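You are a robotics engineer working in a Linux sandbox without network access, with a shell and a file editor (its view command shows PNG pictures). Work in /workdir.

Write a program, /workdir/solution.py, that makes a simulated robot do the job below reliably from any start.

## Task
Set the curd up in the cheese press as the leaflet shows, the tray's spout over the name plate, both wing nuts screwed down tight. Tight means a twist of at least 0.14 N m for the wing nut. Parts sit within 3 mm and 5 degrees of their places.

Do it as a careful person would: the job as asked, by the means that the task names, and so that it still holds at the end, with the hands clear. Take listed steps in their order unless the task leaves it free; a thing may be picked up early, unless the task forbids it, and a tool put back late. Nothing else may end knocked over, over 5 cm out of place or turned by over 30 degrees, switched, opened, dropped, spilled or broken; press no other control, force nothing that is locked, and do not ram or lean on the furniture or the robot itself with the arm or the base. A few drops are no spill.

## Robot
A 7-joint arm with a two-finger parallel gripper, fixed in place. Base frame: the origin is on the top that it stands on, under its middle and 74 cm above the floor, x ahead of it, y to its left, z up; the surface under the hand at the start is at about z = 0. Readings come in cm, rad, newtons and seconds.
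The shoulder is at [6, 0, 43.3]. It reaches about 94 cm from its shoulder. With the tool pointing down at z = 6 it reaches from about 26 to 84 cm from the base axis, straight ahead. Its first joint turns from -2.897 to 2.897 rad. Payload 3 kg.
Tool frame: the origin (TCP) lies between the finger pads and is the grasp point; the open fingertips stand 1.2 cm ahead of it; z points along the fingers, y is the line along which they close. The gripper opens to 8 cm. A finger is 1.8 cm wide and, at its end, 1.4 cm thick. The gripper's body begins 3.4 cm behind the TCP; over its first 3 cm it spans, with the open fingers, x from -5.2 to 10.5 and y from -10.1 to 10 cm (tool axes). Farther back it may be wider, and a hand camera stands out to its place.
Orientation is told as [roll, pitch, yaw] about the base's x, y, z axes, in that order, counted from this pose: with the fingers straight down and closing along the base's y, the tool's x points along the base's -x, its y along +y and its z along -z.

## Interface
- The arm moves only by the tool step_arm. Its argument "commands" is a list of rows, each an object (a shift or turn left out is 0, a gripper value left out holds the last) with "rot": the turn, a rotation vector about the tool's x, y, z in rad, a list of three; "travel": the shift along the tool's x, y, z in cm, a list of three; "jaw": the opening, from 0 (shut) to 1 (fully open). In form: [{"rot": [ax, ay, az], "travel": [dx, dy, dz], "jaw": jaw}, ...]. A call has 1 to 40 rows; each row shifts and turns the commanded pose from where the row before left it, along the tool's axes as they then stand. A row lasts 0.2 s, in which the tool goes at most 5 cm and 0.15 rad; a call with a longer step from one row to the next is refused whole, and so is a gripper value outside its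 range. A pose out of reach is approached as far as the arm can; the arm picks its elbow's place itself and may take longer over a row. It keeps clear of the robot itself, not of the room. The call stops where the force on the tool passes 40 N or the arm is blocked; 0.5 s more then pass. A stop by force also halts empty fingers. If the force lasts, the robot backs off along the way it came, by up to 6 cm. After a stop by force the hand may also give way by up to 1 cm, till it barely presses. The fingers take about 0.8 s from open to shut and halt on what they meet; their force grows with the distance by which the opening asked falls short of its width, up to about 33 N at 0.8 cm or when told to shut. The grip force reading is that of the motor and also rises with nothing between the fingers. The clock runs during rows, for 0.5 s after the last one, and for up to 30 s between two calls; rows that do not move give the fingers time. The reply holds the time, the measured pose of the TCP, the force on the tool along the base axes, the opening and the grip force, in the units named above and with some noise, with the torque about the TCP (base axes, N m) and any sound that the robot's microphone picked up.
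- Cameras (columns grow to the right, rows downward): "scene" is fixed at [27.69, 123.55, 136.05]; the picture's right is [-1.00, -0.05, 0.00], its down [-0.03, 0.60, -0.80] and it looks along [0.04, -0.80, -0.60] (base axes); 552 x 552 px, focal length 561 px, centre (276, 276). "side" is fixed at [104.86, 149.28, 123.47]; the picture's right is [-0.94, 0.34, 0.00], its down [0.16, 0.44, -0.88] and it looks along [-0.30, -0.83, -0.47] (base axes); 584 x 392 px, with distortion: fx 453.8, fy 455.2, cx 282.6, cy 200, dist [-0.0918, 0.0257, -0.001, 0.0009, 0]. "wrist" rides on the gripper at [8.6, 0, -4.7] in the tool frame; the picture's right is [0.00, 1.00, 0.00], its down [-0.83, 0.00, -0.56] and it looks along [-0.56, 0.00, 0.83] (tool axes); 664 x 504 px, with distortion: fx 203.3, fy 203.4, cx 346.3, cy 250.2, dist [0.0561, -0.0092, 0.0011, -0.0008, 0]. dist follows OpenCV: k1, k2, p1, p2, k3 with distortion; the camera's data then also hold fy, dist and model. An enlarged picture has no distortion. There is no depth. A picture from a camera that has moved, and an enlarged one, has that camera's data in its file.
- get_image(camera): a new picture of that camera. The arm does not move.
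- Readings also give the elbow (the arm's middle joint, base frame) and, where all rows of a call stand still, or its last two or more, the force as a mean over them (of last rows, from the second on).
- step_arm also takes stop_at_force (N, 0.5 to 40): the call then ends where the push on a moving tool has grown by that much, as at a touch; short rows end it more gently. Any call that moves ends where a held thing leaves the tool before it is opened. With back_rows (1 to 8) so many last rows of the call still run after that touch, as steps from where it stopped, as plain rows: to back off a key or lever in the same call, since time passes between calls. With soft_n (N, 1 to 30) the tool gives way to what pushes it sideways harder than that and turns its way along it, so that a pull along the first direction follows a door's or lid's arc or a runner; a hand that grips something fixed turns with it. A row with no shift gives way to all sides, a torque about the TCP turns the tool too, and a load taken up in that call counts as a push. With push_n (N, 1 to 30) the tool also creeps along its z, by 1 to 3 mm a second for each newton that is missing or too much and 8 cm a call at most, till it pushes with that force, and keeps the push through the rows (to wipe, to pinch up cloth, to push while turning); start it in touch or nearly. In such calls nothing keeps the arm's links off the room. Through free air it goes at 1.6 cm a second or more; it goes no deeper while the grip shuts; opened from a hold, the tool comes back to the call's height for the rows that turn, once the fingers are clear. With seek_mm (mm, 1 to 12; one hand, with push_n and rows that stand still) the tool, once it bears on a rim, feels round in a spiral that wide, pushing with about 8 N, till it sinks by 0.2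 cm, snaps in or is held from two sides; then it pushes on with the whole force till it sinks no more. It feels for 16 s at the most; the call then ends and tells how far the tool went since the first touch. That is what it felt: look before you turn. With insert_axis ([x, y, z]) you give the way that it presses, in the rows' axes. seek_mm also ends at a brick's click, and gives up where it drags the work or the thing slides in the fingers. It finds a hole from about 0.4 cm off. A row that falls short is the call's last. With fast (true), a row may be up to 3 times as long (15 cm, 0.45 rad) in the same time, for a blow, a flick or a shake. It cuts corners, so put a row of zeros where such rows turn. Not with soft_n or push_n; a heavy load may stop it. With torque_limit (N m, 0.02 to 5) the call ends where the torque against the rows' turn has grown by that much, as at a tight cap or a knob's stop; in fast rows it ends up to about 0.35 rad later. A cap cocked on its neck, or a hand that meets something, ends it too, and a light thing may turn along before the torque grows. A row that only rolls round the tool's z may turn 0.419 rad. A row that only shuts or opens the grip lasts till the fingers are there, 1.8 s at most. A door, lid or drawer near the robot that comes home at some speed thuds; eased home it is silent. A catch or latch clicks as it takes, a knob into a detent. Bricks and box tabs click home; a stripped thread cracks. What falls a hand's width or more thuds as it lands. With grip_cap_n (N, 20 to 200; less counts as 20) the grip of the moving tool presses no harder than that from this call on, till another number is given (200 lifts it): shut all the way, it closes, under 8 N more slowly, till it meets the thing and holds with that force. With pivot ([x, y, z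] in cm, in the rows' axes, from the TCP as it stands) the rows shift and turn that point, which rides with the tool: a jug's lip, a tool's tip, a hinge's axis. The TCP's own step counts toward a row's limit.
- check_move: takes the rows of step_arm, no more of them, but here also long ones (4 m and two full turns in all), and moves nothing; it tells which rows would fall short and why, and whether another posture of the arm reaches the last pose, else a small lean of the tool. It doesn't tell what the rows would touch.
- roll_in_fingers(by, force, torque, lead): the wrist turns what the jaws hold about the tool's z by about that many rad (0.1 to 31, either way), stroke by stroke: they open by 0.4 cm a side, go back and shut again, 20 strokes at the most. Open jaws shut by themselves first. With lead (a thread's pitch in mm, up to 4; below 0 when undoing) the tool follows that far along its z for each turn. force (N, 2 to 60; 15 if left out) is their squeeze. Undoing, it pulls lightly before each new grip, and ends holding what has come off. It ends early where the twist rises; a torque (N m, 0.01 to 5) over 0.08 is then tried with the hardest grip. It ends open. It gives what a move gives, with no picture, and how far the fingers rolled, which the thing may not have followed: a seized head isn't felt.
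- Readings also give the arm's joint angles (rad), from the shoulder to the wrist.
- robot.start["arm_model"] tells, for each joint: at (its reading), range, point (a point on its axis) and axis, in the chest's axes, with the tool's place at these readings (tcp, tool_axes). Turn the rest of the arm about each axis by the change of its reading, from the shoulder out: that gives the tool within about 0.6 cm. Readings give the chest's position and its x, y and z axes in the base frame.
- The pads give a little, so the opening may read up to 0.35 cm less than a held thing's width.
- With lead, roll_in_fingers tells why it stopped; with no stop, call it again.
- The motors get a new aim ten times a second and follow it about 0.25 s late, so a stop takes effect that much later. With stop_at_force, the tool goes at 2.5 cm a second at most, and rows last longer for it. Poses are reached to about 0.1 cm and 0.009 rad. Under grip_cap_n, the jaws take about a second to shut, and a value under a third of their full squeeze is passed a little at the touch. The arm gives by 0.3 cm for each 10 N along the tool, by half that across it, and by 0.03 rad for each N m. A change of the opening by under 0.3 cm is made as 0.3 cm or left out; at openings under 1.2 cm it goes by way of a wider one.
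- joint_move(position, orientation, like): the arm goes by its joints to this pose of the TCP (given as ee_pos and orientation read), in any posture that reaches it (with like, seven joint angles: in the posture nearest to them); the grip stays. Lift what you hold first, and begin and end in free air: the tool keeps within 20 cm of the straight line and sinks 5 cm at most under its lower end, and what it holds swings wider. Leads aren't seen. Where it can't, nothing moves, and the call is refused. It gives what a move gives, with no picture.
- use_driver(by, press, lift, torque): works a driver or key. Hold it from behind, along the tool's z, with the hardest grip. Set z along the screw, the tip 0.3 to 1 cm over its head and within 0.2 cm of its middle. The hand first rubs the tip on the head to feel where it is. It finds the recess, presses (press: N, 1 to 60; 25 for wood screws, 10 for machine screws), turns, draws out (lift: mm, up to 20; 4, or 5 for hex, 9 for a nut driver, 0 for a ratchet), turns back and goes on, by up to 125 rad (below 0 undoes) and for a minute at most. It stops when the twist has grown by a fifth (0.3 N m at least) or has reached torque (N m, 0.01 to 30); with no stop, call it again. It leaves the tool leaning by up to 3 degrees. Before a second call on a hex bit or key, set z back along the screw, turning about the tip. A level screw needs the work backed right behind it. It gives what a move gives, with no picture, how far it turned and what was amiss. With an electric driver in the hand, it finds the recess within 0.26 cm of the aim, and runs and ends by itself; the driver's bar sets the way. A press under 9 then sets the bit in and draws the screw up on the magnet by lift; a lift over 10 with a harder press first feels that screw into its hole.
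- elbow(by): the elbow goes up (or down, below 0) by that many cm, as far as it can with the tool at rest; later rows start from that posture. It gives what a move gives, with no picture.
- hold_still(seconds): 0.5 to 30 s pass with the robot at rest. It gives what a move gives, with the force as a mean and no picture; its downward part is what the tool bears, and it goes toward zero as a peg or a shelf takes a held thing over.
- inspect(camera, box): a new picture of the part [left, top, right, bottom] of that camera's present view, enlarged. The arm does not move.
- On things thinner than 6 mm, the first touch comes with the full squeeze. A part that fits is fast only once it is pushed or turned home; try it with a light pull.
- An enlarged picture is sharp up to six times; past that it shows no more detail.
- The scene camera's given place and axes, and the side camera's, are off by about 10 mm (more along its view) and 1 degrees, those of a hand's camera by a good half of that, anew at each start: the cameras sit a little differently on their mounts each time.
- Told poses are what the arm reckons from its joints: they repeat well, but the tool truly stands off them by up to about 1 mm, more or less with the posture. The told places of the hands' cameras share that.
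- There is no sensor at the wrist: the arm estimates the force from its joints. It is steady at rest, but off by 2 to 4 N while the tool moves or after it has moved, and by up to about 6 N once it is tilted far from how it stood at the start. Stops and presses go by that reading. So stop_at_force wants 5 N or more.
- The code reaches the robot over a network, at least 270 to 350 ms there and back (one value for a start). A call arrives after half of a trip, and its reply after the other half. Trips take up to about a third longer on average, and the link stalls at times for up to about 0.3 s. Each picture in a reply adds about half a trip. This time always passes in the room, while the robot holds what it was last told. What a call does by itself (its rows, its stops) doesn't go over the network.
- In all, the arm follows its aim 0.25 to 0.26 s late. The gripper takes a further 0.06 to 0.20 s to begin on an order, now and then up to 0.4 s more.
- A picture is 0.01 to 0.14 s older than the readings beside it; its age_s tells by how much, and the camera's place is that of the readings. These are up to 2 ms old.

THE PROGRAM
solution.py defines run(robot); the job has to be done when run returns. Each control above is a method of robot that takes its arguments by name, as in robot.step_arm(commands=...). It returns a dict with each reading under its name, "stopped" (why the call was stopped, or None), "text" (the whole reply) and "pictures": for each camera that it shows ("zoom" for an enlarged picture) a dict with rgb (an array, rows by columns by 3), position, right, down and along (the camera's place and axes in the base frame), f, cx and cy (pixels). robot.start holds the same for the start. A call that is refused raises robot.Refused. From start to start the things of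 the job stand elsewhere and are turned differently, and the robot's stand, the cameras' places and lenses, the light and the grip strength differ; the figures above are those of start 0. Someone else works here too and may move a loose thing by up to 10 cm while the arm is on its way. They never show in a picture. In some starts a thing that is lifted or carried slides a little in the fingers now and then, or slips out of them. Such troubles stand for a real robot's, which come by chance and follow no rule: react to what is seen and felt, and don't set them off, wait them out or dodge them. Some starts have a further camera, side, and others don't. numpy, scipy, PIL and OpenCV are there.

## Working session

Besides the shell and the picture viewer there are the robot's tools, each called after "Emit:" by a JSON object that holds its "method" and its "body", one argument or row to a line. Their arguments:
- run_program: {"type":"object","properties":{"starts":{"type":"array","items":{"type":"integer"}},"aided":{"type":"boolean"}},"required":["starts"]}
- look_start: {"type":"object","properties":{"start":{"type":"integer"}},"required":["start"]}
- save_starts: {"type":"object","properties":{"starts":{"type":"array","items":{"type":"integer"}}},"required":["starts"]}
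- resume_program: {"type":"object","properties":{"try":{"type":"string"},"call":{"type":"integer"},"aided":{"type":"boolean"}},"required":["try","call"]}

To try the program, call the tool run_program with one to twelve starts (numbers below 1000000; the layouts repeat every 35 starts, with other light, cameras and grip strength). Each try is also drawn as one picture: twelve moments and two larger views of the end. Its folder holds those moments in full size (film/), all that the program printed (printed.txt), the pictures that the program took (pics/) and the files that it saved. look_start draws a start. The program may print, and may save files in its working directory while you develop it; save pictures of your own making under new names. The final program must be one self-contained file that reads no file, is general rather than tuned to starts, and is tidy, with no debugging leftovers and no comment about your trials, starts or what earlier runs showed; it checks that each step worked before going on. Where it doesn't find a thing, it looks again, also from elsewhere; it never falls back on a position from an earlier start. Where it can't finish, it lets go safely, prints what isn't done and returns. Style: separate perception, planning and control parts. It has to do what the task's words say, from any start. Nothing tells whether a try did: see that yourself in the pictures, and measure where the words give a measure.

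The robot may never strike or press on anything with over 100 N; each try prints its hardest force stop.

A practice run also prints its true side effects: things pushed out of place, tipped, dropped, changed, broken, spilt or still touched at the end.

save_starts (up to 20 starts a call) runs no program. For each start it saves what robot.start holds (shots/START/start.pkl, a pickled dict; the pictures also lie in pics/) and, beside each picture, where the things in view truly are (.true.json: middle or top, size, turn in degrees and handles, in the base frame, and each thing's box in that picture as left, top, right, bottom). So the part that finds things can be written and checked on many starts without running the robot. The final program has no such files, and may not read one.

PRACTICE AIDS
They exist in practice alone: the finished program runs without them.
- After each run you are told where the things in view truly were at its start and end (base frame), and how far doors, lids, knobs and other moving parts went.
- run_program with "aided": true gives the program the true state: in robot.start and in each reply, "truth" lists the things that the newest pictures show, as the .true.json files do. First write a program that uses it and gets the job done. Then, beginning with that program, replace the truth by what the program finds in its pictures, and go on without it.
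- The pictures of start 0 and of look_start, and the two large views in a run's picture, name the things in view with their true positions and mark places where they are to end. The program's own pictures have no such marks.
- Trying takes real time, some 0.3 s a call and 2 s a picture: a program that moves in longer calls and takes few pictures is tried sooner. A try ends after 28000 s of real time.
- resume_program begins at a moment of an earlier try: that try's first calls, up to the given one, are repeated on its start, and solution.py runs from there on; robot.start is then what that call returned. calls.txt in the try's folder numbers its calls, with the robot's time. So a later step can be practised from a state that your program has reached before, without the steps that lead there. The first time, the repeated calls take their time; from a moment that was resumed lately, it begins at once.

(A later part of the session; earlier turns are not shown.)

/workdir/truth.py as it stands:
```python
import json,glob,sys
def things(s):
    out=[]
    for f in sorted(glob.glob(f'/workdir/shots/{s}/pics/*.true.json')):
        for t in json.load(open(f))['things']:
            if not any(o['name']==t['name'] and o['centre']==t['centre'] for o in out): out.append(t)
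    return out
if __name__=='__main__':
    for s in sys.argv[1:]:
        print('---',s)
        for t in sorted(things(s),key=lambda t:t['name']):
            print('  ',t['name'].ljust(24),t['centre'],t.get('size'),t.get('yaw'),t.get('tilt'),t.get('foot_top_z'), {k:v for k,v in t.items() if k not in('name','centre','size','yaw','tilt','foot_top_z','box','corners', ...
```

View /tmp/m_wrist0.png

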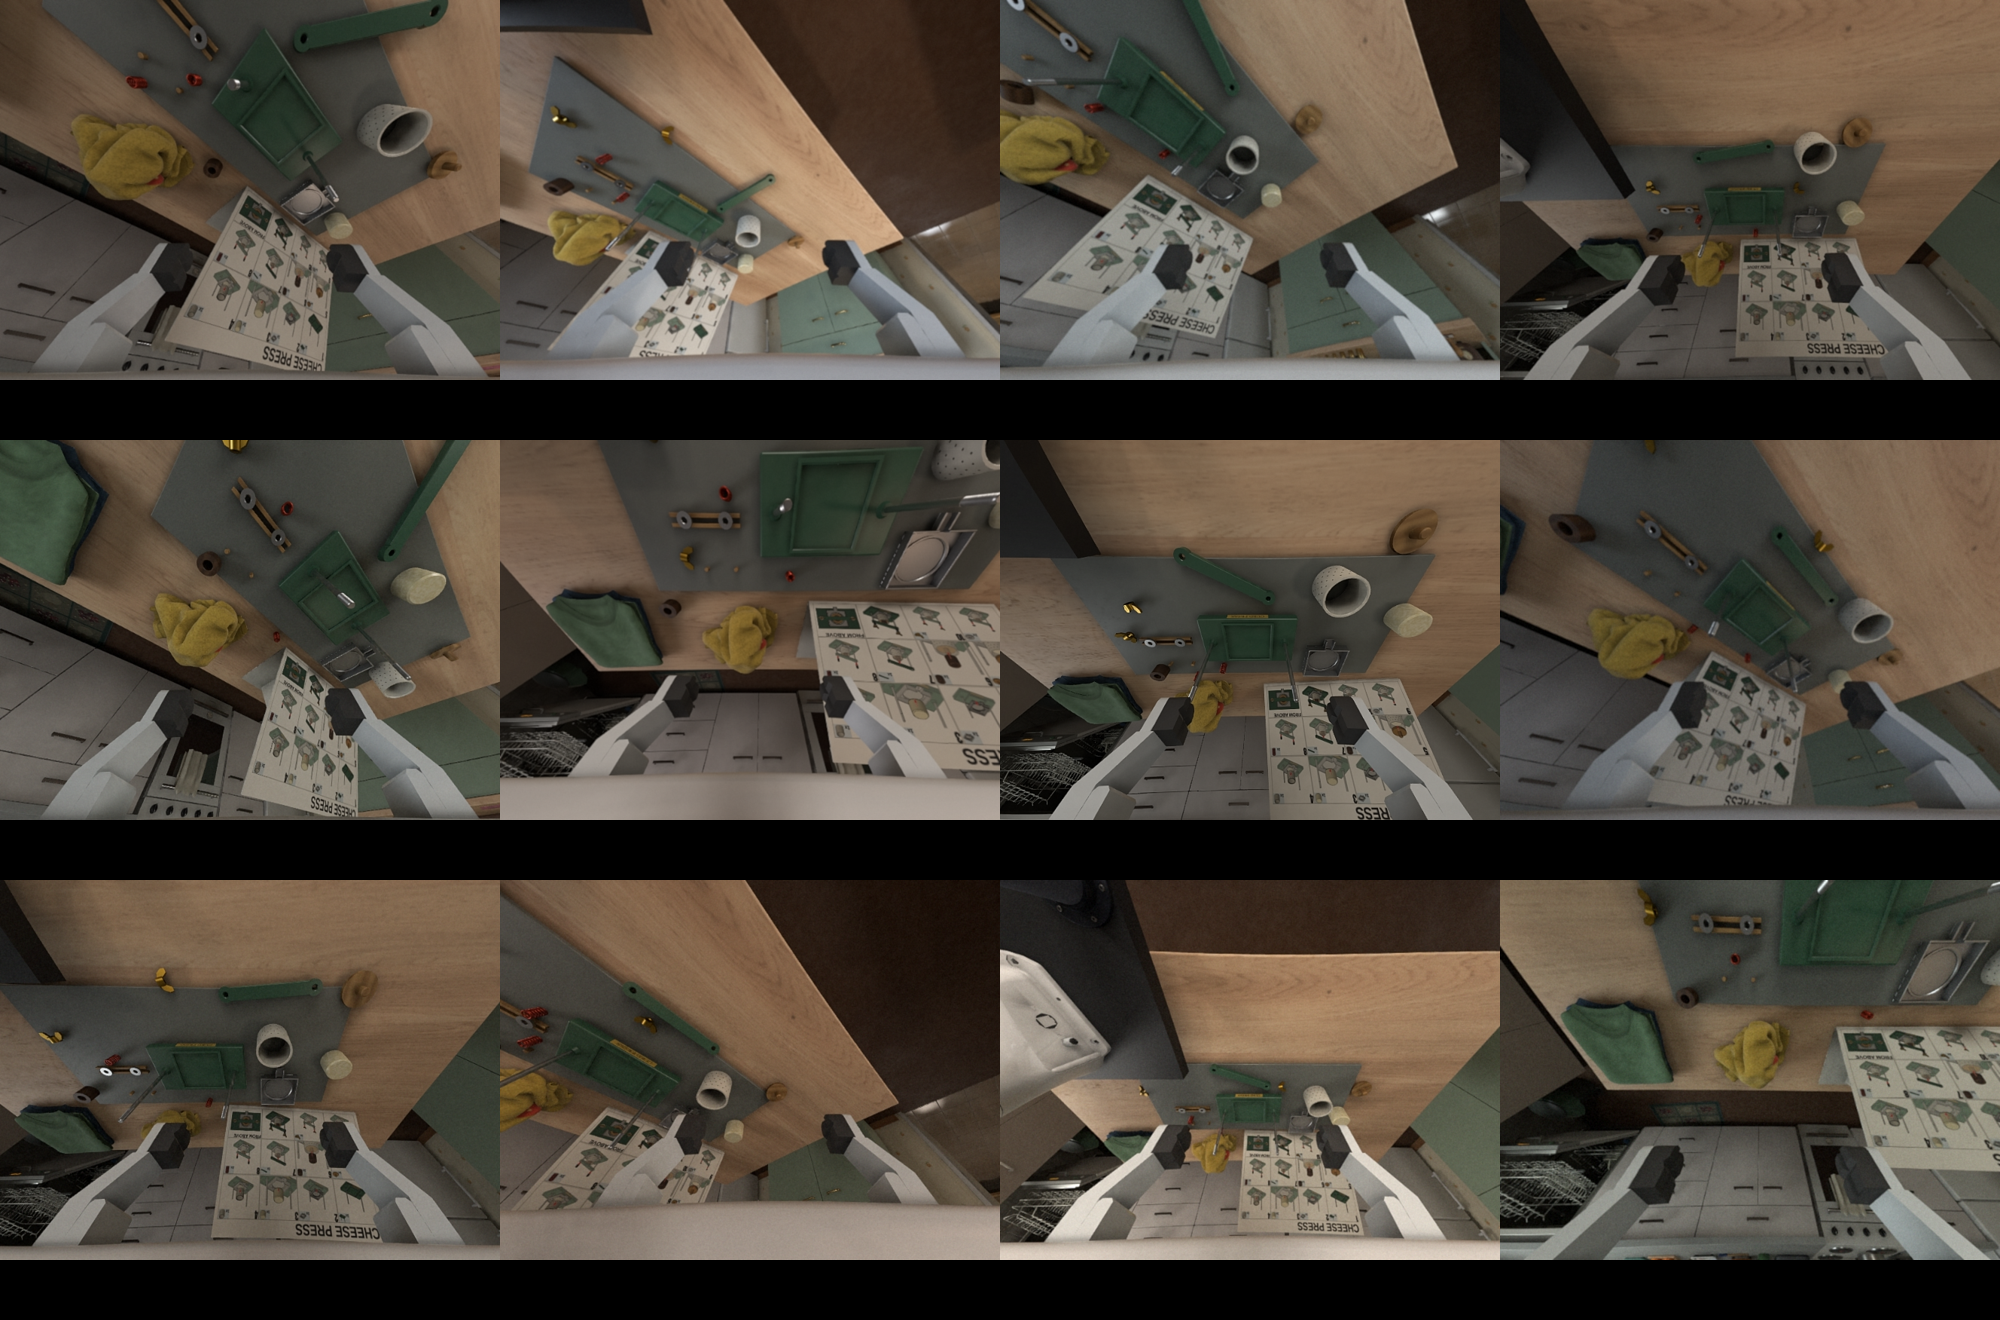

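View /tmp/m_scene0.png

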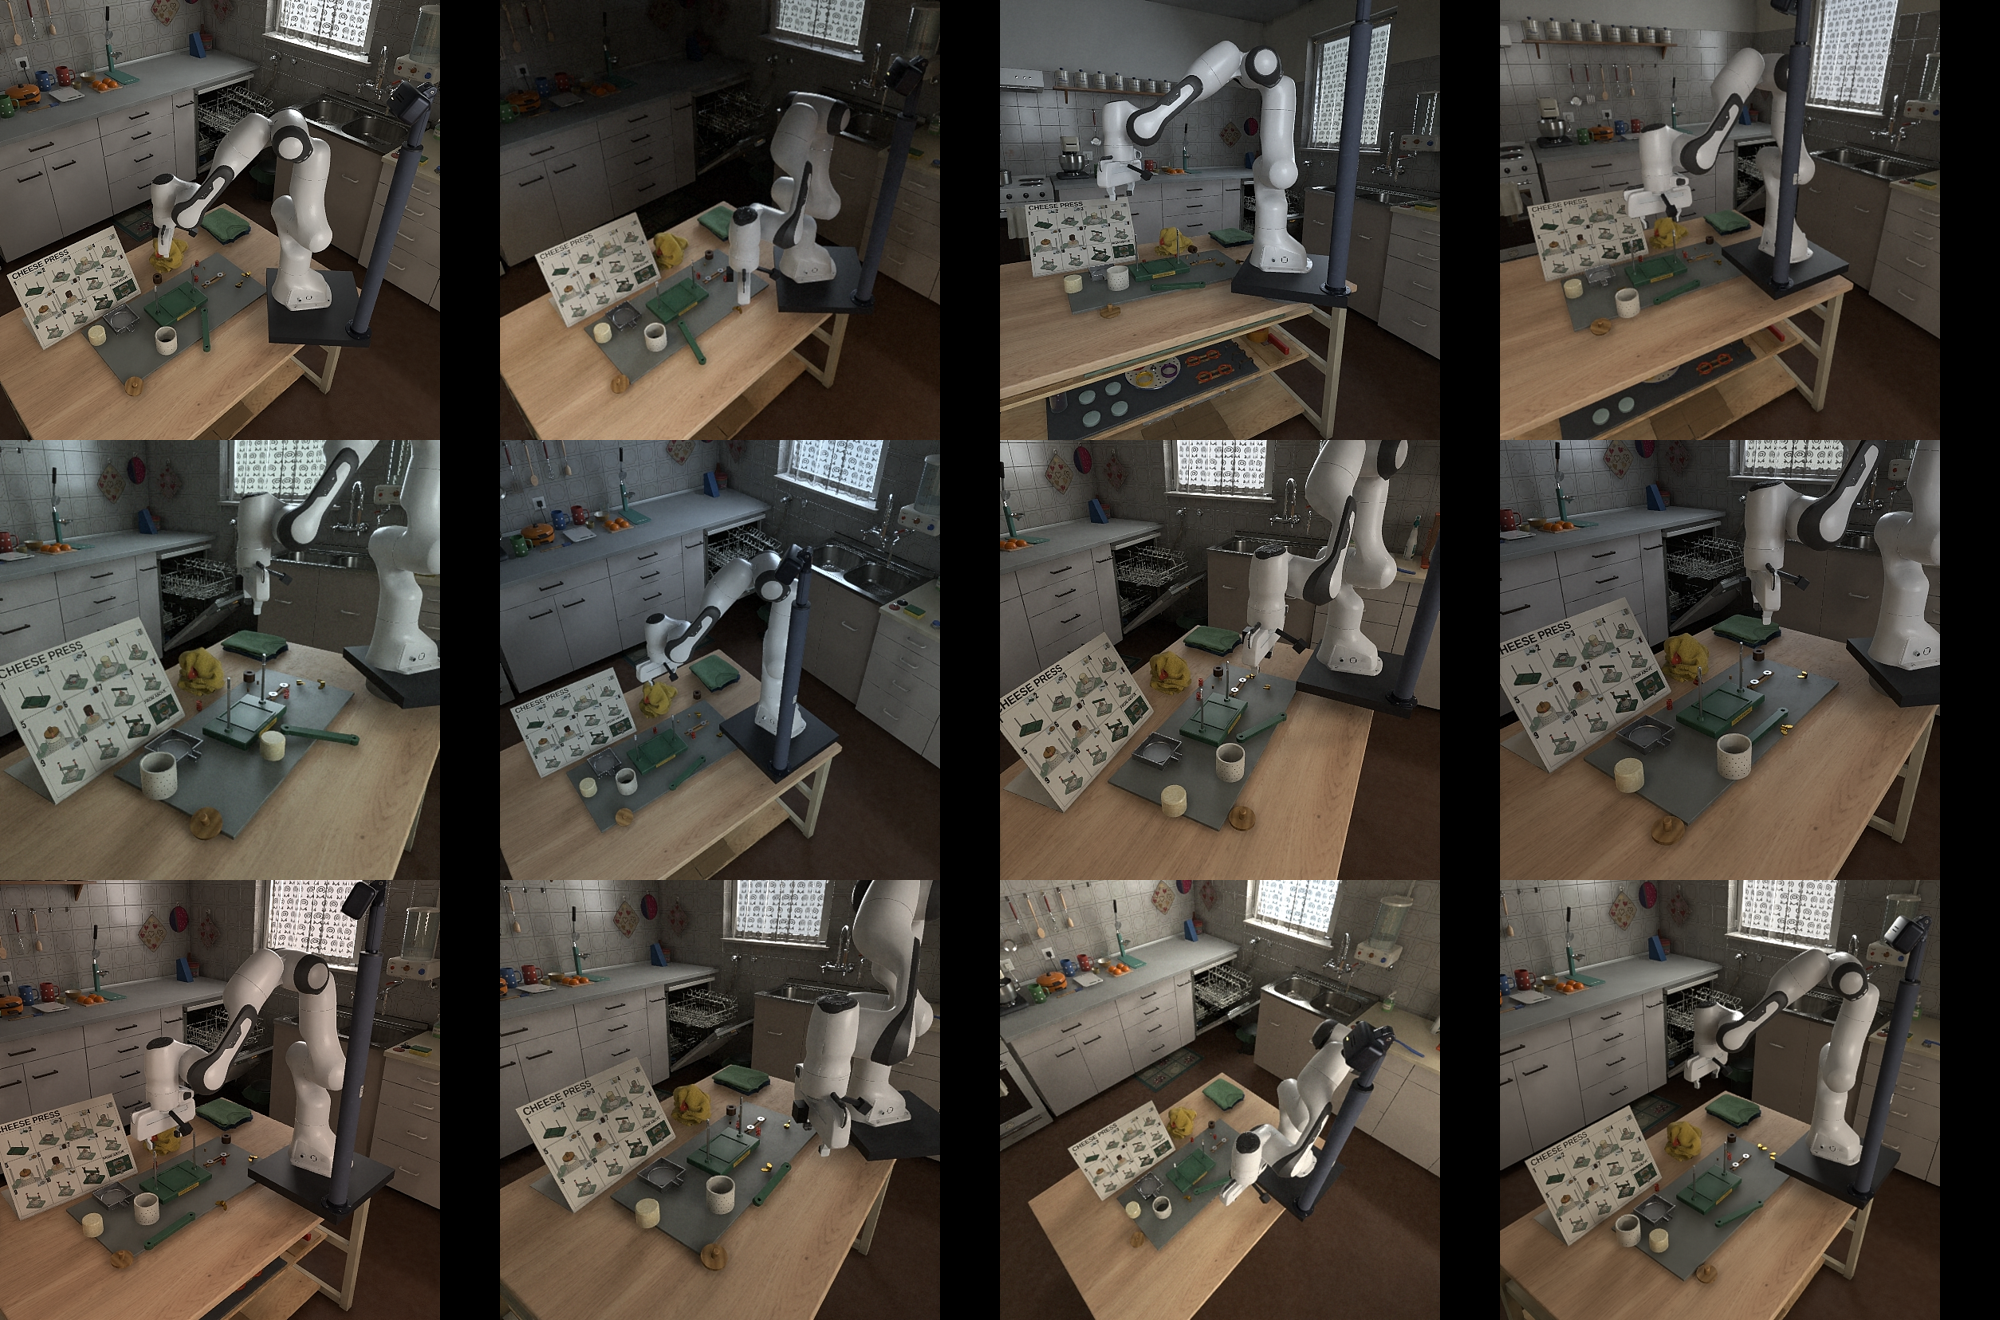

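```bash
cd /workdir; cat > summ.py <<'EOF'
from truth import *
import numpy as np,pickle
for s in range(35):
    T=things(s)
    w=[t for t in T if t['name']=='cheese press bed']
    tr=[t for t in T if t['name']=='whey tray']
    d=pickle.load(open(f'shots/{s}/start.pkl','rb'))
    if w: c=np.array(w[0]['centre'][:2]); yaw=w[0]['yaw']
    else:
        yaw=tr[0]['yaw']; a=np.radians(yaw); R=np.array([[np.cos(a),-np.sin(a)],[np.sin(a),np.cos(a)]]); c=np.array(tr[0]['centre'][:2])-R@np.array([-20,6.8])
    a=np.radians(yaw); R=np.array([[np.cos(a),-np.sin(a)],[np.sin(a),np.cos(a)]])
    L=lambda t:np.round(R.T@(np.array(t['centre'][:2])-c),0).astype(int).tolist()
    o=f"{s:2d} bed{np.round(c,1).tolist()}{yaw:.0f} rob{np.round(R.T@(-c)).astype(int).tolist()} "
    for n,k in [('whey tray','T'),('cheese mould','M'),('drained curd','C'),('follower disc','F'),('pressure block','B'),('press crossbar','X'),('press spring','S'),('wing nut','N')]:
        for t in T:
            if t['name']==n: o+=f"{k}{L(t)}".replace(' ','')+(f"t{t['tilt']}" if t['tilt'] else '')+(f"z{t['centre'][2]}" if k in'SN' else '')+' '
    print(o)
print()
for s in range(35):
    d=pickle.load(open(f'shots/{s}/start.pkl','rb'))
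    w=d['pictures']['wrist']
    from scipy.spatial.transform import Rotation as Ro
    Rt=Ro.from_euler('xyz',d['orientation']).as_matrix()@np.diag([-1,1,-1])
    print(s,d['ee_pos'],d['orientation'],np.round(Rt.T@(w['position']-d['ee_pos']),1),np.round(Rt.T@w['along'],2),w['f'],len(d['pictures']),np.round(d['pictures']['scene']['position']), d['chest position'])
EOF
python3 summ.py
```

```text
 0 bed[49.9, 1.8]-135 rob[37, -34] T[-20,7] M[-14,-13] C[-31,6] F[-32,-19]t19 B[3,17] X[1,-16] S[15,6]z2.6 S[21,13]z2.6 N[33,-6]t90z2.1 N[26,-8]z2.3 
 1 bed[53.3, 12.4]-135 rob[46, -29] T[-20,7] M[-18,-10] C[-31,5] F[-37,-16]t12 B[27,12] X[-9,-19]t6 S[15,5]z2.6 S[22,-4]z2.6 N[15,-19]t111z1.2 N[30,-8]t90z2.1 
 2 bed[49.9, 1.8]-135 rob[37, -34] T[-20,7] M[-17,-6] C[-32,-2] F[-23,-22] B[23,17]t90 X[2,-17] S[11,9]z2.6 S[-3,9]z2.6 N[25,-6]t90z2.1 N[34,-7]t90z2.1 
 3 bed[24.0, 46.5]-90 rob[46, -24] T[-20,7] M[-16,-17] C[-31,2] F[-26,-21]t13 B[31,11] X[2,-17] S[-3,11]z2.6 S[15,5]z2.6 N[-15,-6]t90z2.1 N[25,-7]t90z2.1 
 4 bed[53.4, 12.4]-135 rob[47, -29] T[-20,7] M[-32,2] C[-8,-12] F[-35,-12]t22 B[23,13] X[5,-18]t8 S[19,-2]z2.6 S[1,16]z1.4 N[29,-2]t90z2.0 N[32,-8]t90z2.0 
 5 bed[24.0, 46.5]-90 rob[46, -24] T[-20,7] M[-18,-7] C[-30,0] F[-25,-19]t25 B[33,18] X[4,-16] S[5,10]z2.6 S[16,-2]z2.6 N[25,7]t90z2.1 N[26,-9]z2.3 
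 6 bed[34.0, 41.5]-90 rob[42, -34] T[-20,7] M[-17,-13] C[-33,-6] F[-28,-21] B[25,11] X[3,-14] S[8,10]z2.6 S[16,14]z2.6 N[29,-1]t90z2.0 N[24,-8]t90z2.0 
 7 bed[56.9, 8.8]-135 rob[46, -34] T[-20,7] M[-16,-16] C[-33,-1] F[-37,-16] B[33,10] X[0,-14] S[-7,12]z2.6 S[9,16]t90z0.8 N[2,-18]t90z2.1 N[30,-8]t90z2.1 
 8 bed[34.0, 36.5]-90 rob[36, -34] T[-20,7] M[-18,-7] C[-33,-1] F[-34,-17] B[33,8] X[-17,-18] S[20,-3]z2.6 S[1,13]z2.6 N[3,-19]t108z1.2 N[30,-8]t90z2.1 
 9 bed[53.4, 5.3]-135 rob[42, -34] T[-20,7] M[-18,-12] C[-34,-1] F[-33,-21]t13 B[22,13] X[-3,-19]t29 S[16,5]z2.6 S[16,-3]z2.6 N[1,-15]t90z2.1 N[26,-8]z2.3 
10 bed[34.0, 36.5]-90 rob[36, -34] T[-20,7] M[-22,-6] C[-32,3] F[-38,-8] B[26,13] X[2,-14] S[22,6]z2.6 N[-11,-10]t90z2.1 N[35,-7]t79z1.0 
11 bed[29.0, 41.5]-90 rob[42, -29] T[-20,7] M[-33,6] C[-30,-3] F[-28,-22] B[30,13] X[-3,-15] S[-11,16]z1.4 S[19,6]z2.6 N[33,0]t90z2.1 N[31,-7]t90z2.1 
12 bed[49.9, 1.8]-135 rob[37, -34] T[-20,9] M[-19,-20]t14 C[-22,-5] F[-35,-15]t18 B[27,11] X[3,-12] S[2,11]z2.6 S[9,9]z2.6 N[-5,-18]t90z2.1 N[33,-7]t90z2.1 
13 bed[49.8, 8.8]-135 rob[41, -29] T[-20,7] M[-18,-11] C[-30,-4] F[-30,-15] B[32,16]t22 X[-3,-13] S[-15,-3]z2.6 S[10,12]z2.6 N[24,-7]t90z2.1 N[32,-8]t90z2.1 
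14 bed[34.0, 16.5]-90 rob[16, -34] T[-20,7] M[-18,-15] C[-31,9] F[-36,-14]t17 B[28,9] X[-1,-16] S[13,11]z2.6 S[17,-4]z2.6 N[30,0]t90z2.1 N[33,-7]t90z2.1 
15 bed[34.0, 36.5]-90 rob[36, -34] T[-20,7] M[-18,-10] C[-31,7] F[-30,-21] B[24,8] X[-2,-16] S[21,15]z1.4 S[9,16]z1.4 N[35,4]t122z1.2 N[30,-7]t90z2.1 
16 bed[34.0, 46.5]-90 rob[46, -34] T[-20,7] M[-31,6] C[-19,-8] F[-31,-16] B[30,17] X[1,-19]t34 S[-7,9]z2.6 S[2,13]z2.6 N[33,0]t90z2.1 N[28,-7]t90z2.1 
17 bed[56.9, 15.9]-135 rob[51, -29] T[-20,7] M[-20,-13] C[-36,-1]t20 F[-37,-14]t14 B[27,13] X[3,-16] S[21,-3]z2.6 S[19,16]z1.4 N[32,-3]t90z2.1 N[32,-7]t90z2.1 
18 bed[49.8, 8.8]-135 rob[41, -29] T[-19,3] M[-20,-18] C[-33,-2] F[-34,-19]t18 B[28,13] X[-2,-21] S[-13,12]z2.6 S[1,17]t90z0.8 N[29,3]t90z2.1 N[26,-8]z2.3 
19 bed[34.0, 41.5]-90 rob[42, -34] T[-20,7] M[-20,-8] C[-30,-3] F[-31,-15] B[25,14] X[0,-19]t12 S[12,11]z2.6 S[4,16]t90z0.8 N[-12,-10]t90z2.1 N[35,-8]t94z1.0 
20 bed[34.0, 16.5]-90 rob[16, -34] T[-20,7] M[-17,-19]t18 C[-19,-8] F[-36,-17]t14 B[32,11] X[0,-14] S[12,11]z2.6 S[17,11]z2.6 N[-3,-18]t66z1.2 N[26,-9]z2.3 
21 bed[29.0, 41.5]-90 rob[42, -29] T[-20,7] M[-21,-11] C[-33,7] F[-35,-10]t22 B[22,12] X[2,-18]t7 S[18,6]z2.6 S[-10,16]z1.4 N[15,-15]t90z2.0 N[26,-9]z2.3 
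22 bed[17.8, 72.6]-178 rob[20, 72] T[-20,7] M[-5,8] C[-15,-6] F[0,-1] B[-23,56] X[4,35]t7 S[-32,25]t90z0.8 S[-11,45]z2.6 N[1,19]t90z2.0 N[-6,52]z2.3 
23 bed[34.0, 41.5]-90 rob[42, -34] T[-20,7] M[-18,-10] C[-30,7] F[-33,-12] B[25,17]t90 X[-10,-21] S[-1,12]z2.6 S[6,12]z2.6 N[3,-12]t90z2.1 N[26,-9]z2.3 
24 bed[34.0, 31.5]-90 rob[31, -34] T[-20,7] M[-17,-15] C[-33,-3] F[-28,-20]t14 B[30,9] X[5,-19]t8 S[1,14]z2.6 S[17,11]z2.6 N[27,-4]t90z2.1 N[26,-9]z2.3 
25 bed[46.3, -1.8]-135 rob[31, -34] T[-20,7] M[-20,-11] C[-30,7] F[-33,-19]t23 B[32,9] X[0,-14] S[-1,9]z2.6 S[7,12]z2.6 N[9,-19]t80z1.0 N[26,-9]z2.3 
26 bed[53.4, 5.3]-135 rob[42, -34] T[-20,7] M[-16,-5] C[-27,-7] F[-29,-19]t22 B[28,12] X[-1,-17] S[0,12]z2.6 S[10,12]z2.6 N[-2,-9]t90z2.1 N[26,-8]z2.3 
27 bed[10.6, 63.1]-164 rob[28, 58] T[-20,7] M[-1,7] C[-27,-5] F[-6,-13]t18 B[-14,59] X[0,24] S[-15,47]z2.6 S[-24,41]t90z0.8 N[4,57]t84z1.0 N[4,49]z2.3 
28 bed[34.0, 36.5]-90 rob[36, -34] T[-20,7] M[-18,-15] C[-33,6] F[-31,-18] B[30,17]t90 X[-3,-18] S[5,13]z2.6 S[19,12]z2.6 N[26,-4]t90z2.1 N[26,-9]z2.3 
29 bed[29.0, 41.5]-90 rob[42, -29] T[-20,7] M[-20,-7] C[-33,1] F[-30,-15] B[32,16]t21 X[-10,-20]t28 S[11,12]z2.6 S[-4,16]t90z0.8 N[33,8]t90z2.0 N[26,-9]z2.3 
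30 bed[34.0, 36.5]-90 rob[36, -34] T[-20,7] M[-21,-12] C[-30,3] F[-33,-20]t16 B[30,13] X[2,-16] S[4,13]z2.6 S[-6,12]z2.6 N[29,4]t90z2.1 N[29,-8]t90z2.1 
31 bed[34.0, 41.5]-90 rob[42, -34] T[-20,7] M[-17,-7] C[-31,0] F[-26,-21]t13 B[26,14] X[-1,-18] S[-4,11]z2.6 S[15,-4]z2.6 N[32,-5]t90z2.0 N[26,-9]z2.3 
32 bed[29.0, 41.5]-90 rob[42, -29] T[-22,7] M[-18,-5] C[-36,-2]t22 F[-33,-19]t22 B[29,12] X[1,-19]t21 S[20,-4]z2.6 S[-4,14]z2.6 N[30,2]t90z2.1 N[29,-8]t90z2.1 
33 bed[56.9, 8.8]-135 rob[46, -34] T[-19,3] M[-16,-17] C[-33,0] F[-36,-12]t17 B[28,11] X[5,-17] S[6,16]z1.4 S[16,-3]z2.6 N[28,1]t90z2.1 N[26,-9]z2.3 
34 bed[49.8, 15.9]-135 rob[46, -24] T[-20,7] M[-19,-9] C[-33,5] F[-37,-14] B[28,14] X[-4,-17] S[21,16]z1.4 S[-8,10]z2.6 N[17,-6]t90z2.1 N[26,-8]z2.3 

0 [51.72, -1.81, 29.47] [0.0, 0.002, 0.0] [ 8.6  0.1 -4.6] [-0.56 -0.    0.83] 203.3 3 [ 28. 124. 136.] [0.01, -0.0, 43.31]
1 [27.99, 36.36, 32.98] [0.0, 0.0, 0.0] [ 8.6 -0.1 -4.6] [-0.56 -0.    0.83] 203.3 3 [ 30. 135. 132.] [-0.0, -0.01, 43.3]
2 [51.61, 21.74, 36.11] [0.0, 0.0, 0.0] [ 8.7 -0.1 -4.6] [-0.56 -0.    0.83] 203.3 3 [ -9. 118.  56.] [0.02, -0.01, 43.3]
3 [2.26, 50.53, 33.63] [0.002, 0.0, 0.0] [ 8.7 -0.  -4.7] [-0.56  0.    0.83] 203.3 3 [-90.  84.  78.] [-0.01, 0.01, 43.29]
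4 [48.39, -3.57, 29.26] [0.0, 0.0, 0.002] [ 8.6  0.1 -4.6] [-0.56 -0.    0.83] 203.3 3 [ 77. 105.  63.] [0.01, -0.0, 43.29]
5 [33.59, 35.61, 30.1] [0.0, 0.0, 0.0] [ 8.6 -0.1 -4.6] [-0.56 -0.    0.83] 203.3 3 [-85.  97. 145.] [0.0, -0.01, 43.32]
6 [19.29, 44.34, 28.07] [0.0, 0.0, 0.0] [ 8.6 -0.1 -4.7] [-0.56 -0.    0.83] 203.3 3 [ -8. 125.  76.] [0.01, -0.01, 43.28]
7 [47.32, 9.86, 29.3] [0.0, 0.0, 0.0] [ 8.7  0.1 -4.6] [-0.56  0.    0.83] 203.3 3 [ 69. 108.  66.] [0.02, -0.01, 43.3]
8 [20.04, 51.25, 30.86] [0.0, 0.0, 0.0] [ 8.5  0.  -4.6] [-0.56 -0.    0.83] 203.3 3 [-73. 122.  97.] [0.01, -0.01, 43.31]
9 [40.07, 38.29, 28.82] [0.0, 0.0, 0.0] [ 8.6  0.1 -4.6] [-0.56  0.    0.83] 203.3 3 [71. 99. 73.] [-0.0, 0.0, 43.28]
10 [-0.17, 39.71, 35.24] [0.0, 0.0, 0.0] [ 8.7 -0.  -4.6] [-0.56  0.    0.83] 203.3 3 [-28.  79. 134.] [0.01, 0.01, 43.29]
11 [42.93, 26.99, 36.21] [0.0, 0.0, 0.0] [ 8.7  0.1 -4.6] [-0.56 -0.    0.83] 203.3 3 [-49. 139. 113.] [0.0, 0.02, 43.3]
12 [51.21, 22.55, 30.73] [0.0, 0.0, 0.002] [ 8.6  0.1 -4.6] [-0.56 -0.    0.83] 203.3 3 [122.  21. 119.] [-0.0, 0.0, 43.29]
13 [48.28, 28.4, 25.99] [0.0, -0.002, 0.003] [ 8.7 -0.1 -4.7] [-0.56  0.    0.83] 203.3 3 [120.  15. 129.] [0.01, -0.01, 43.3]
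14 [38.82, 31.9, 36.38] [0.0, 0.0, 0.0] [ 8.5  0.1 -4.6] [-0.56  0.    0.83] 203.3 3 [-15.  96. 156.] [0.01, -0.01, 43.31]
15 [37.88, 30.34, 28.37] [0.0, 0.0, -0.001] [ 8.7 -0.  -4.6] [-0.56 -0.    0.83] 203.3 3 [ -1. 158.  68.] [0.0, 0.01, 43.32]
16 [14.44, 34.81, 36.68] [0.002, 0.0, 0.003] [ 8.5  0.1 -4.6] [-0.56  0.    0.83] 203.3 3 [-68. 150. 154.] [-0.0, 0.01, 43.29]
17 [44.52, 16.75, 32.51] [0.0, 0.0, 0.0] [ 8.5 -0.1 -4.6] [-0.56 -0.    0.83] 203.3 3 [ 97. 100.  65.] [-0.02, 0.02, 43.32]
18 [47.89, 7.58, 27.06] [0.0, 0.0, 0.002] [ 8.6  0.1 -4.6] [-0.56  0.    0.83] 203.3 3 [ 51. 112.  69.] [-0.01, -0.01, 43.32]
19 [23.68, 41.3, 35.09] [0.002, 0.0, 0.0] [ 8.6 -0.1 -4.6] [-0.56 -0.    0.83] 203.3 3 [-48. 117. 136.] [0.01, 0.01, 43.3]
20 [47.24, -11.06, 29.5] [0.0, 0.0, 0.0] [ 8.5  0.  -4.6] [-0.56 -0.    0.83] 203.3 3 [-63.  91. 132.] [-0.02, -0.0, 43.3]
21 [44.11, 15.0, 34.79] [0.0, 0.0, 0.0] [ 8.7 -0.  -4.6] [-0.56  0.    0.83] 203.3 3 [-45. 111. 149.] [0.01, 0.01, 43.3]
22 [-0.27, 42.73, 33.18] [-0.001, 0.0, 0.0] [ 8.5  0.  -4.6] [-0.56  0.    0.83] 203.3 3 [-21. 142. 139.] [-0.0, -0.01, 43.28]
23 [47.84, 29.12, 27.32] [0.002, -0.002, 0.0] [ 8.7  0.  -4.6] [-0.56 -0.    0.83] 203.3 3 [-27. 117.  62.] [0.0, 0.0, 43.31]
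24 [50.73, 16.97, 29.09] [0.0, 0.001, 0.002] [ 8.5  0.1 -4.7] [-0.56 -0.    0.83] 203.3 3 [-77. 168.  83.] [-0.0, -0.0, 43.29]
25 [36.82, -28.52, 26.94] [0.0, 0.0, 0.0] [ 8.5  0.1 -4.6] [-0.56 -0.    0.83] 203.3 3 [ 34. 106. 148.] [0.01, 0.02, 43.29]
26 [48.34, -4.05, 28.64] [0.0, 0.0, 0.0] [ 8.5 -0.1 -4.6] [-0.56 -0.    0.83] 203.3 3 [ 90. 136.  69.] [0.01, -0.0, 43.28]
27 [47.55, 9.9, 34.62] [-0.002, 0.0, 0.0] [ 8.5  0.1 -4.6] [-0.56 -0.    0.83] 203.3 3 [-14. 162.  68.] [0.0, 0.01, 43.3]
28 [27.27, 48.17, 31.26] [0.0, 0.0, -0.002] [ 8.5 -0.1 -4.6] [-0.56 -0.    0.83] 203.3 3 [-121.  104.  151.] [0.01, 0.01, 43.31]
29 [-5.67, 38.43, 28.24] [0.0, 0.002, -0.003] [ 8.5  0.1 -4.6] [-0.56  0.    0.83] 203.3 3 [-58. 130. 110.] [-0.01, -0.0, 43.31]
30 [31.0, 37.47, 35.88] [0.0, 0.0, -0.002] [ 8.5 -0.  -4.6] [-0.56 -0.    0.83] 203.3 3 [-25. 116.  55.] [0.02, 0.0, 43.31]
31 [16.62, 42.84, 30.81] [0.0, 0.0, 0.0] [ 8.5 -0.1 -4.6] [-0.56  0.    0.83] 203.3 3 [-63.  96.  77.] [-0.02, 0.01, 43.31]
32 [7.88, 39.78, 34.84] [-0.002, 0.002, -0.002] [ 8.6 -0.1 -4.6] [-0.56  0.    0.83] 203.3 3 [ -1. 166.  61.] [0.01, -0.01, 43.29]
33 [48.6, -6.3, 29.43] [0.0, 0.0, 0.0] [ 8.6 -0.1 -4.6] [-0.56  0.    0.83] 203.3 3 [93. 91. 73.] [-0.01, 0.01, 43.32]
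34 [47.77, 8.67, 33.7] [0.0, -0.002, 0.0] [ 8.6  0.1 -4.6] [-0.56  0.    0.83] 203.3 3 [ 56. 123. 144.] [0.01, -0.01, 43.31]
```

```bash
cd /workdir; cat > solution.py <<'EOF'
import numpy as np
def run(robot):
    for t in robot.start.get('truth',[]): 
        if 'leaflet' in t['name']: print(t)
    r=robot.inspect(camera='scene',box=[0,225,260,480]); print(r['text'])
    r=robot.inspect(camera='scene',box=[0,270,90,360])
    r=robot.inspect(camera='scene',box=[80,240,170,330])
    r=robot.inspect(camera='scene',box=[20,350,110,440])
    r=robot.inspect(camera='scene',box=[100,320,190,410])
    r=robot.inspect(camera='scene',box=[240,310,350,420])
    r=robot.inspect(camera='scene',box=[300,260,410,370])
    r=robot.inspect(camera='scene',box=[150,350,260,460])
    r=robot.inspect(camera='wrist',box=[250,150,420,280]);print(r['text']); print({k:(v if k!='rgb' else v.shape) for k,v in r['pictures']['zoom'].items()})
EOF
```

```text
(no output)
```

Emit:
{"method": "run_program", "body": {
  "starts": [4],
  "aided": true
}}

```text
start 4: the program ran to its end; ended at 4 s after 9 calls; force stops 0; side effects: none; picture: runs/003_start4/film.png
truly, at the start (base frame, cm): whey tray middle [72.3, 21.7, 2.3], turned -135.0 degrees; drained curd middle [50.6, 26.4, 3.6], turned 34.0 degrees; cheese mould middle [77.3, 33.2, 4.5], turned 64.0 degrees; follower disc middle [69.5, 45.6, 2.6], turned 40.0 degrees; pressure block middle [46.2, -12.9, 2.6], turned 180.0 degrees; press crossbar middle [36.7, 21.6, 1.9], turned 163.0 degrees; press spring middle [38.3, 0.7, 2.6], turned -150.0 degrees; thick washer middle [42.1, -0.3, 2.3], turned -135.0 degrees; press spring middle [64.3, 0.7, 1.4], turned 51.0 degrees; thick washer middle [37.1, -5.3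, 2.3], turned -135.0 degrees; wing nut middle [31.3, -6.6, 2.0], turned -95.0 degrees; wing nut middle [25.3, -4.3, 2.0], turned 74.0 degrees; cheese press bed middle [53.4, 12.4, 9.7], turned -135.0 degrees; yellow t-shirt middle [61.0, -17.9, 3.2], its own corners (two of the hem, then the upper outer ends) [[56.5, -13.8, 0.2], [60.7, -17.2, 0.1], [56.3, -27.4, 0.1], [63.0, -8.8, 0.1]], the middle of its top edge [66.3, -24.4, 0.3], 19% lying open; grey dairy board middle [52.0, 13.8, 1.3], turned -135.0 degrees
truly, at the end (base frame, cm): whey tray middle [72.3, 21.7, 2.3], turned -135.0 degrees; drained curd middle [50.6, 26.4, 3.6], turned 34.0 degrees; cheese mould middle [77.3, 33.2, 4.5], turned 64.0 degrees; follower disc middle [69.5, 45.6, 2.6], turned 40.0 degrees; pressure block middle [46.2, -12.9, 2.6], turned 180.0 degrees; press crossbar middle [36.7, 21.6, 1.9], turned 163.0 degrees; press spring middle [38.3, 0.7, 2.6], turned -150.0 degrees; thick washer middle [42.1, -0.3, 2.3], turned -135.0 degrees; press spring middle [64.3, 0.7, 1.4], turned 51.0 degrees; thick washer middle [37.1, -5.3, 2.3], turned -135.0 degrees; wing nut middle [31.3, -6.6, 2.0], turned -95.0 degrees; wing nut middle [25.3, -4.3, 2.0], turned 74.0 degrees; cheese press bed middle [53.4, 12.4, 9.7], turned -135.0 degrees; yellow t-shirt middle [61.0, -17.9, 3.2], its own corners (two of the hem, then the upper outer ends) [[56.5, -13.8, 0.2], [60.7, -17.2, 0.1], [56.3, -27.4, 0.1], [63.0, -8.8, 0.1]], the middle of its top edge [66.3, -24.4, 0.3], 19% lying open; grey dairy board middle [52.0, 13.8, 1.3], turned -135.0 degrees
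2.12 times; it has an f, cx and cy of its own
3.92 times; it has an f, cx and cy of its own
{'position': array([39.8 , -3.47, 33.87]), 'right': array([-5.0e-04,  1.0e+00, -1.5e-03]), 'down': array([0.8272, 0.0012, 0.5619]), 'along': array([ 0.5619, -0.001 , -0.8272]), 'f': 796.2, 'cx': 374.6, 'cy': 387.9, 'age_s': 0.111, 'rgb': (504, 664, 3)}
```

```bash
cd /workdir; ls -R runs/003_start4; cat runs/003_start4/calls.txt; python3 -c "
from PIL import Image
import glob
fs=sorted(glob.glob('runs/003_start4/pics/*zoom*.png'))
W=Image.new('RGB',(3*600,3*552))
for i,f in enumerate(fs):
    im=Image.open(f); W.paste(im,(600*(i%3),552*(i//3)))
W.save('/tmp/a.png')"
```

```text
runs/003_start4:
calls.txt
film
film.png
pics
printed.txt
solution.py

runs/003_start4/film:
00_0s.png
01_0s.png
02_0s.png
03_0s.png
04_0s.png
05_0s.png
06_4s.png
07_4s.png
08_4s.png
09_4s.png
10_4s.png
11_4s.png

runs/003_start4/pics:
000_scene.json
000_scene.png
000_side.json
000_side.png
000_wrist.json
000_wrist.png
001_zoom.json
001_zoom.png
002_zoom.json
002_zoom.png
003_zoom.json
003_zoom.png
004_zoom.json
004_zoom.png
005_zoom.json
005_zoom.png
006_zoom.json
006_zoom.png
007_zoom.json
007_zoom.png
008_zoom.json
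008_zoom.png
009_zoom.json
009_zoom.png
1 0.2 s inspect
2 0.7 s inspect
3 1.1 s inspect
4 1.7 s inspect
5 2.1 s inspect
6 2.6 s inspect
7 3.1 s inspect
8 3.6 s inspect
9 4.1 s inspect
```

View /tmp/a.png

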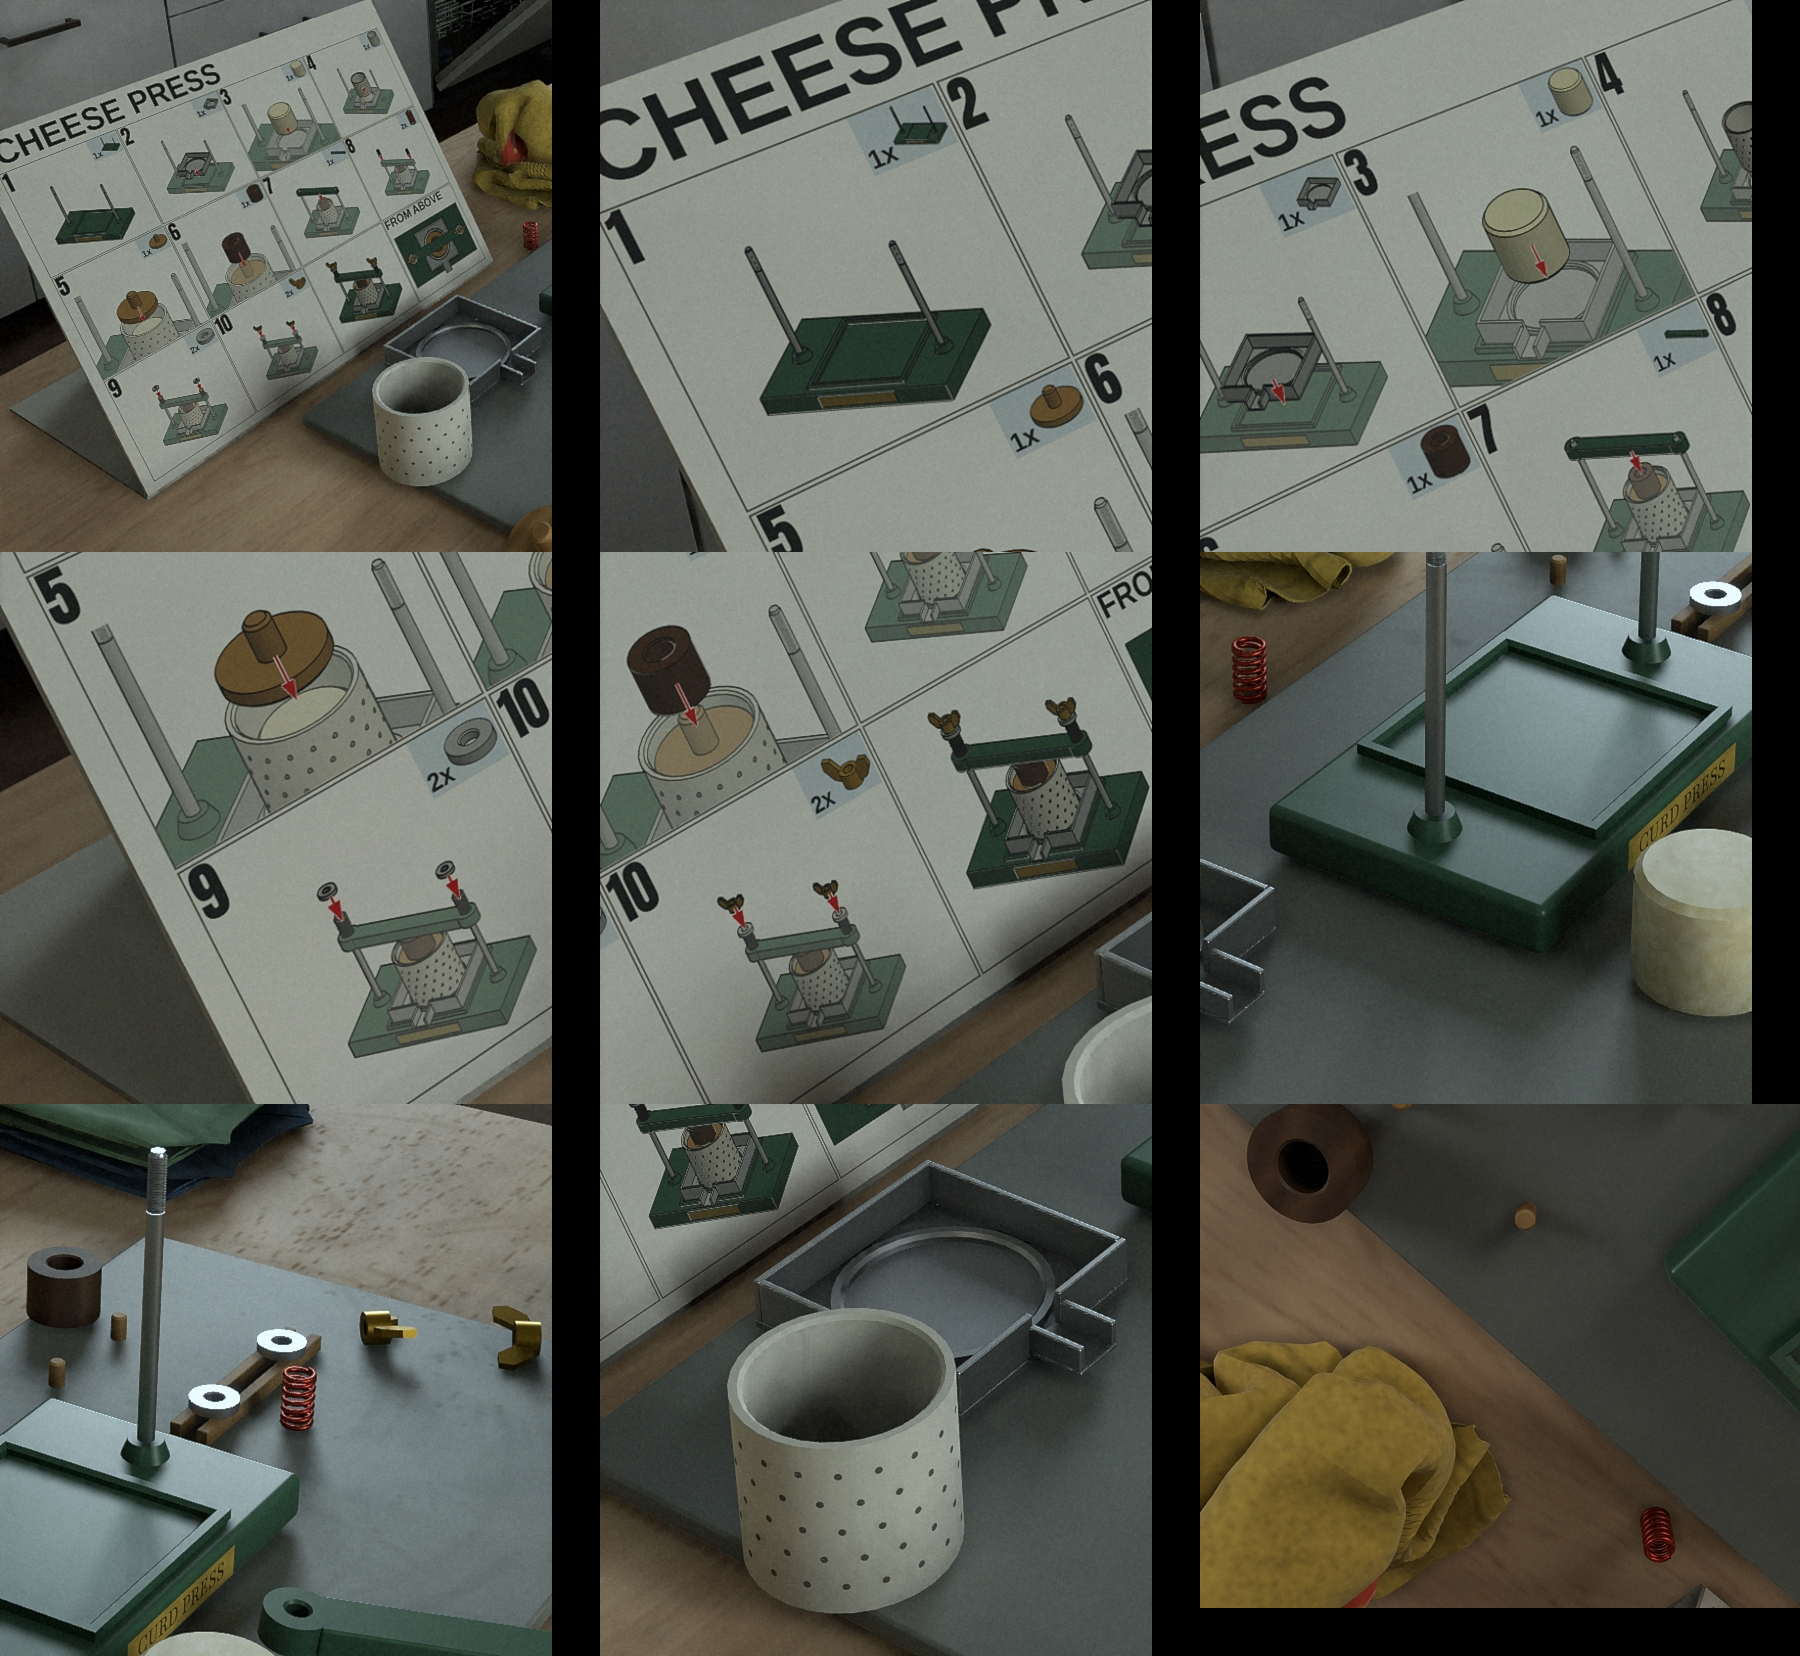

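```bash
cd /workdir; cat > xl.py <<'EOF'
"""experiment helpers"""
import numpy as np, pickle, time
from scipy.spatial.transform import Rotation as Ro
D0=np.diag([-1.,1,-1])
def rv(v): return Ro.from_rotvec(v).as_matrix()
def Rz(a): return rv([0,0,a])
def tool(yaw,tilt=0,roll=0):
    return Rz(np.radians(yaw))@D0@rv([0,np.radians(tilt),0])@rv([np.radians(roll),0,0])
class X:
    def __init__(s,robot):
        s.r=robot; s.last=robot.start; s.log=[]; s.upd(robot.start)
    def upd(s,r):
        s.last=r
        if 'ee_pos' in r:
            s.p=np.array(r['ee_pos']); s.R=Ro.from_euler('xyz',r['orientation']).as_matrix()@D0
        return r
    def rows(s,p,R,step=4.5,ang=0.14):
        p=np.array(p,float); w=Ro.from_matrix(s.R.T@R).as_rotvec()
        n=int(max(1,np.ceil(np.linalg.norm(p-s.p)/step),np.ceil(np.linalg.norm(w)/ang)))
        return [dict(rot=(w/n).tolist(),travel=((s.R@rv(w*i/n)).T@(p-s.p)/n).tolist()) for i in range(n)]
    def go(s,p,R=None,step=4.5,ang=0.14,still=0,v=False,**k):
        R=s.R if R is None else R
        rows=s.rows(p,R,step,ang)+[{}]*still
        for i in range(0,len(rows),40):
            r=s.upd(s.r.step_arm(commands=rows[i:i+40],**k))
            if r['stopped']: break
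        print('go',np.round(p,2),'err',np.round(s.p-p,2),np.round(Ro.from_matrix(s.R@R.T).as_rotvec(),3),r['stopped'],r['contact_force'],r['width'],r['gripper_force'],list(r.get('pictures',{})))
        if v: print(r['text'])
        return r
    def jaw(s,w,n=1,**k):
        r=s.upd(s.r.step_arm(commands=[dict(jaw=w/8.)]*n,**k)); print('jaw',w,r['width'],r['gripper_force'],r['contact_force'],r['stopped']); return r
    def keep(s,r,name,tag):
        pic=r['pictures'][name]; s.log.append(dict(tag=tag,pic=pic,p=s.p,R=s.R,width=s.last.get('width'),truth=r.get('truth'))); return pic
    def img(s,tag,cam='wrist'):
        r=s.r.get_image(camera=cam); return s.keep(r,cam,tag)
    def zoom(s,tag,target,zoom=4,cam='wrist'):
        if cam=='wrist':
            c=s.p+s.R@np.array([8.6,0,-4.65]); A=s.R@np.array([[0,1,0],[-.829,0,-.559],[-.559,0,.829]]).T
            q=A.T@(np.array(target)-c); u=203.3*q[0]/q[2]+346.3; v=203.3*q[1]/q[2]+250.2; W,H=664,504
        else:
            P=s.r.start['pictures'][cam]; d=np.array(target)-P['position']; z=d@P['along']
            u=P['f']*(d@P['right'])/z+P['cx']; v=P['f']*(d@P['down'])/z+P['cy']; H,W=P['rgb'].shape[:2]
        w,h=W/zoom,H/zoom
        l=np.clip(u-w/2,0,W-w); t=np.clip(v-h/2,0,H-h)
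        r=s.r.inspect(camera=cam,box=[float(l),float(t),float(l+w),float(t+h)]); return s.keep(r,'zoom',tag)
    def aim(s,target,dist,yaw,tilt=0):
        R=tool(yaw,tilt); al=R@np.array([-.559,0,.829])
        return np.array(target)-al*dist-R@np.array([8.6,0,-4.65]),R
    def save(s,name='log.pkl'): pickle.dump(s.log,open(name,'wb'))
EOF
cat > solution.py <<'EOF'
import sys; sys.path.insert(0,'/workdir')
from xl import *
def run(robot):
    x=X(robot)
    t0=time.time()
    r=x.go([50,30,35],tool(0),v=True); print(r.keys(), time.time()-t0)
    x.zoom('g',x.p+[0,0,10],2.2,'scene')
    r=x.go([50,30,35],tool(-90)); print(r['joint angles'])
    x.zoom('g',x.p+[0,0,10],2.2,'scene')
    x.zoom('g',x.p+[0,0,1],6,'scene')
    r=x.go([50,30,35],tool(-15))
    x.zoom('g',x.p+[0,0,10],2.2,'scene')
    x.zoom('g',x.p+[0,0,1],6,'scene')
    r=x.go([50,30,35],tool(75)); print(r['joint angles'])
    x.zoom('g',x.p+[0,0,10],2.2,'scene')
    x.zoom('g',x.p+[0,0,1],6,'scene')
    x.zoom('f',x.p,2)
    x.jaw(2)
    x.zoom('f',x.p,3)
    print(robot.check_move(commands=[dict(travel=[-60,0,20])]))
    print(time.time()-t0)
    x.save()
EOF
```

```text
(no output)
```

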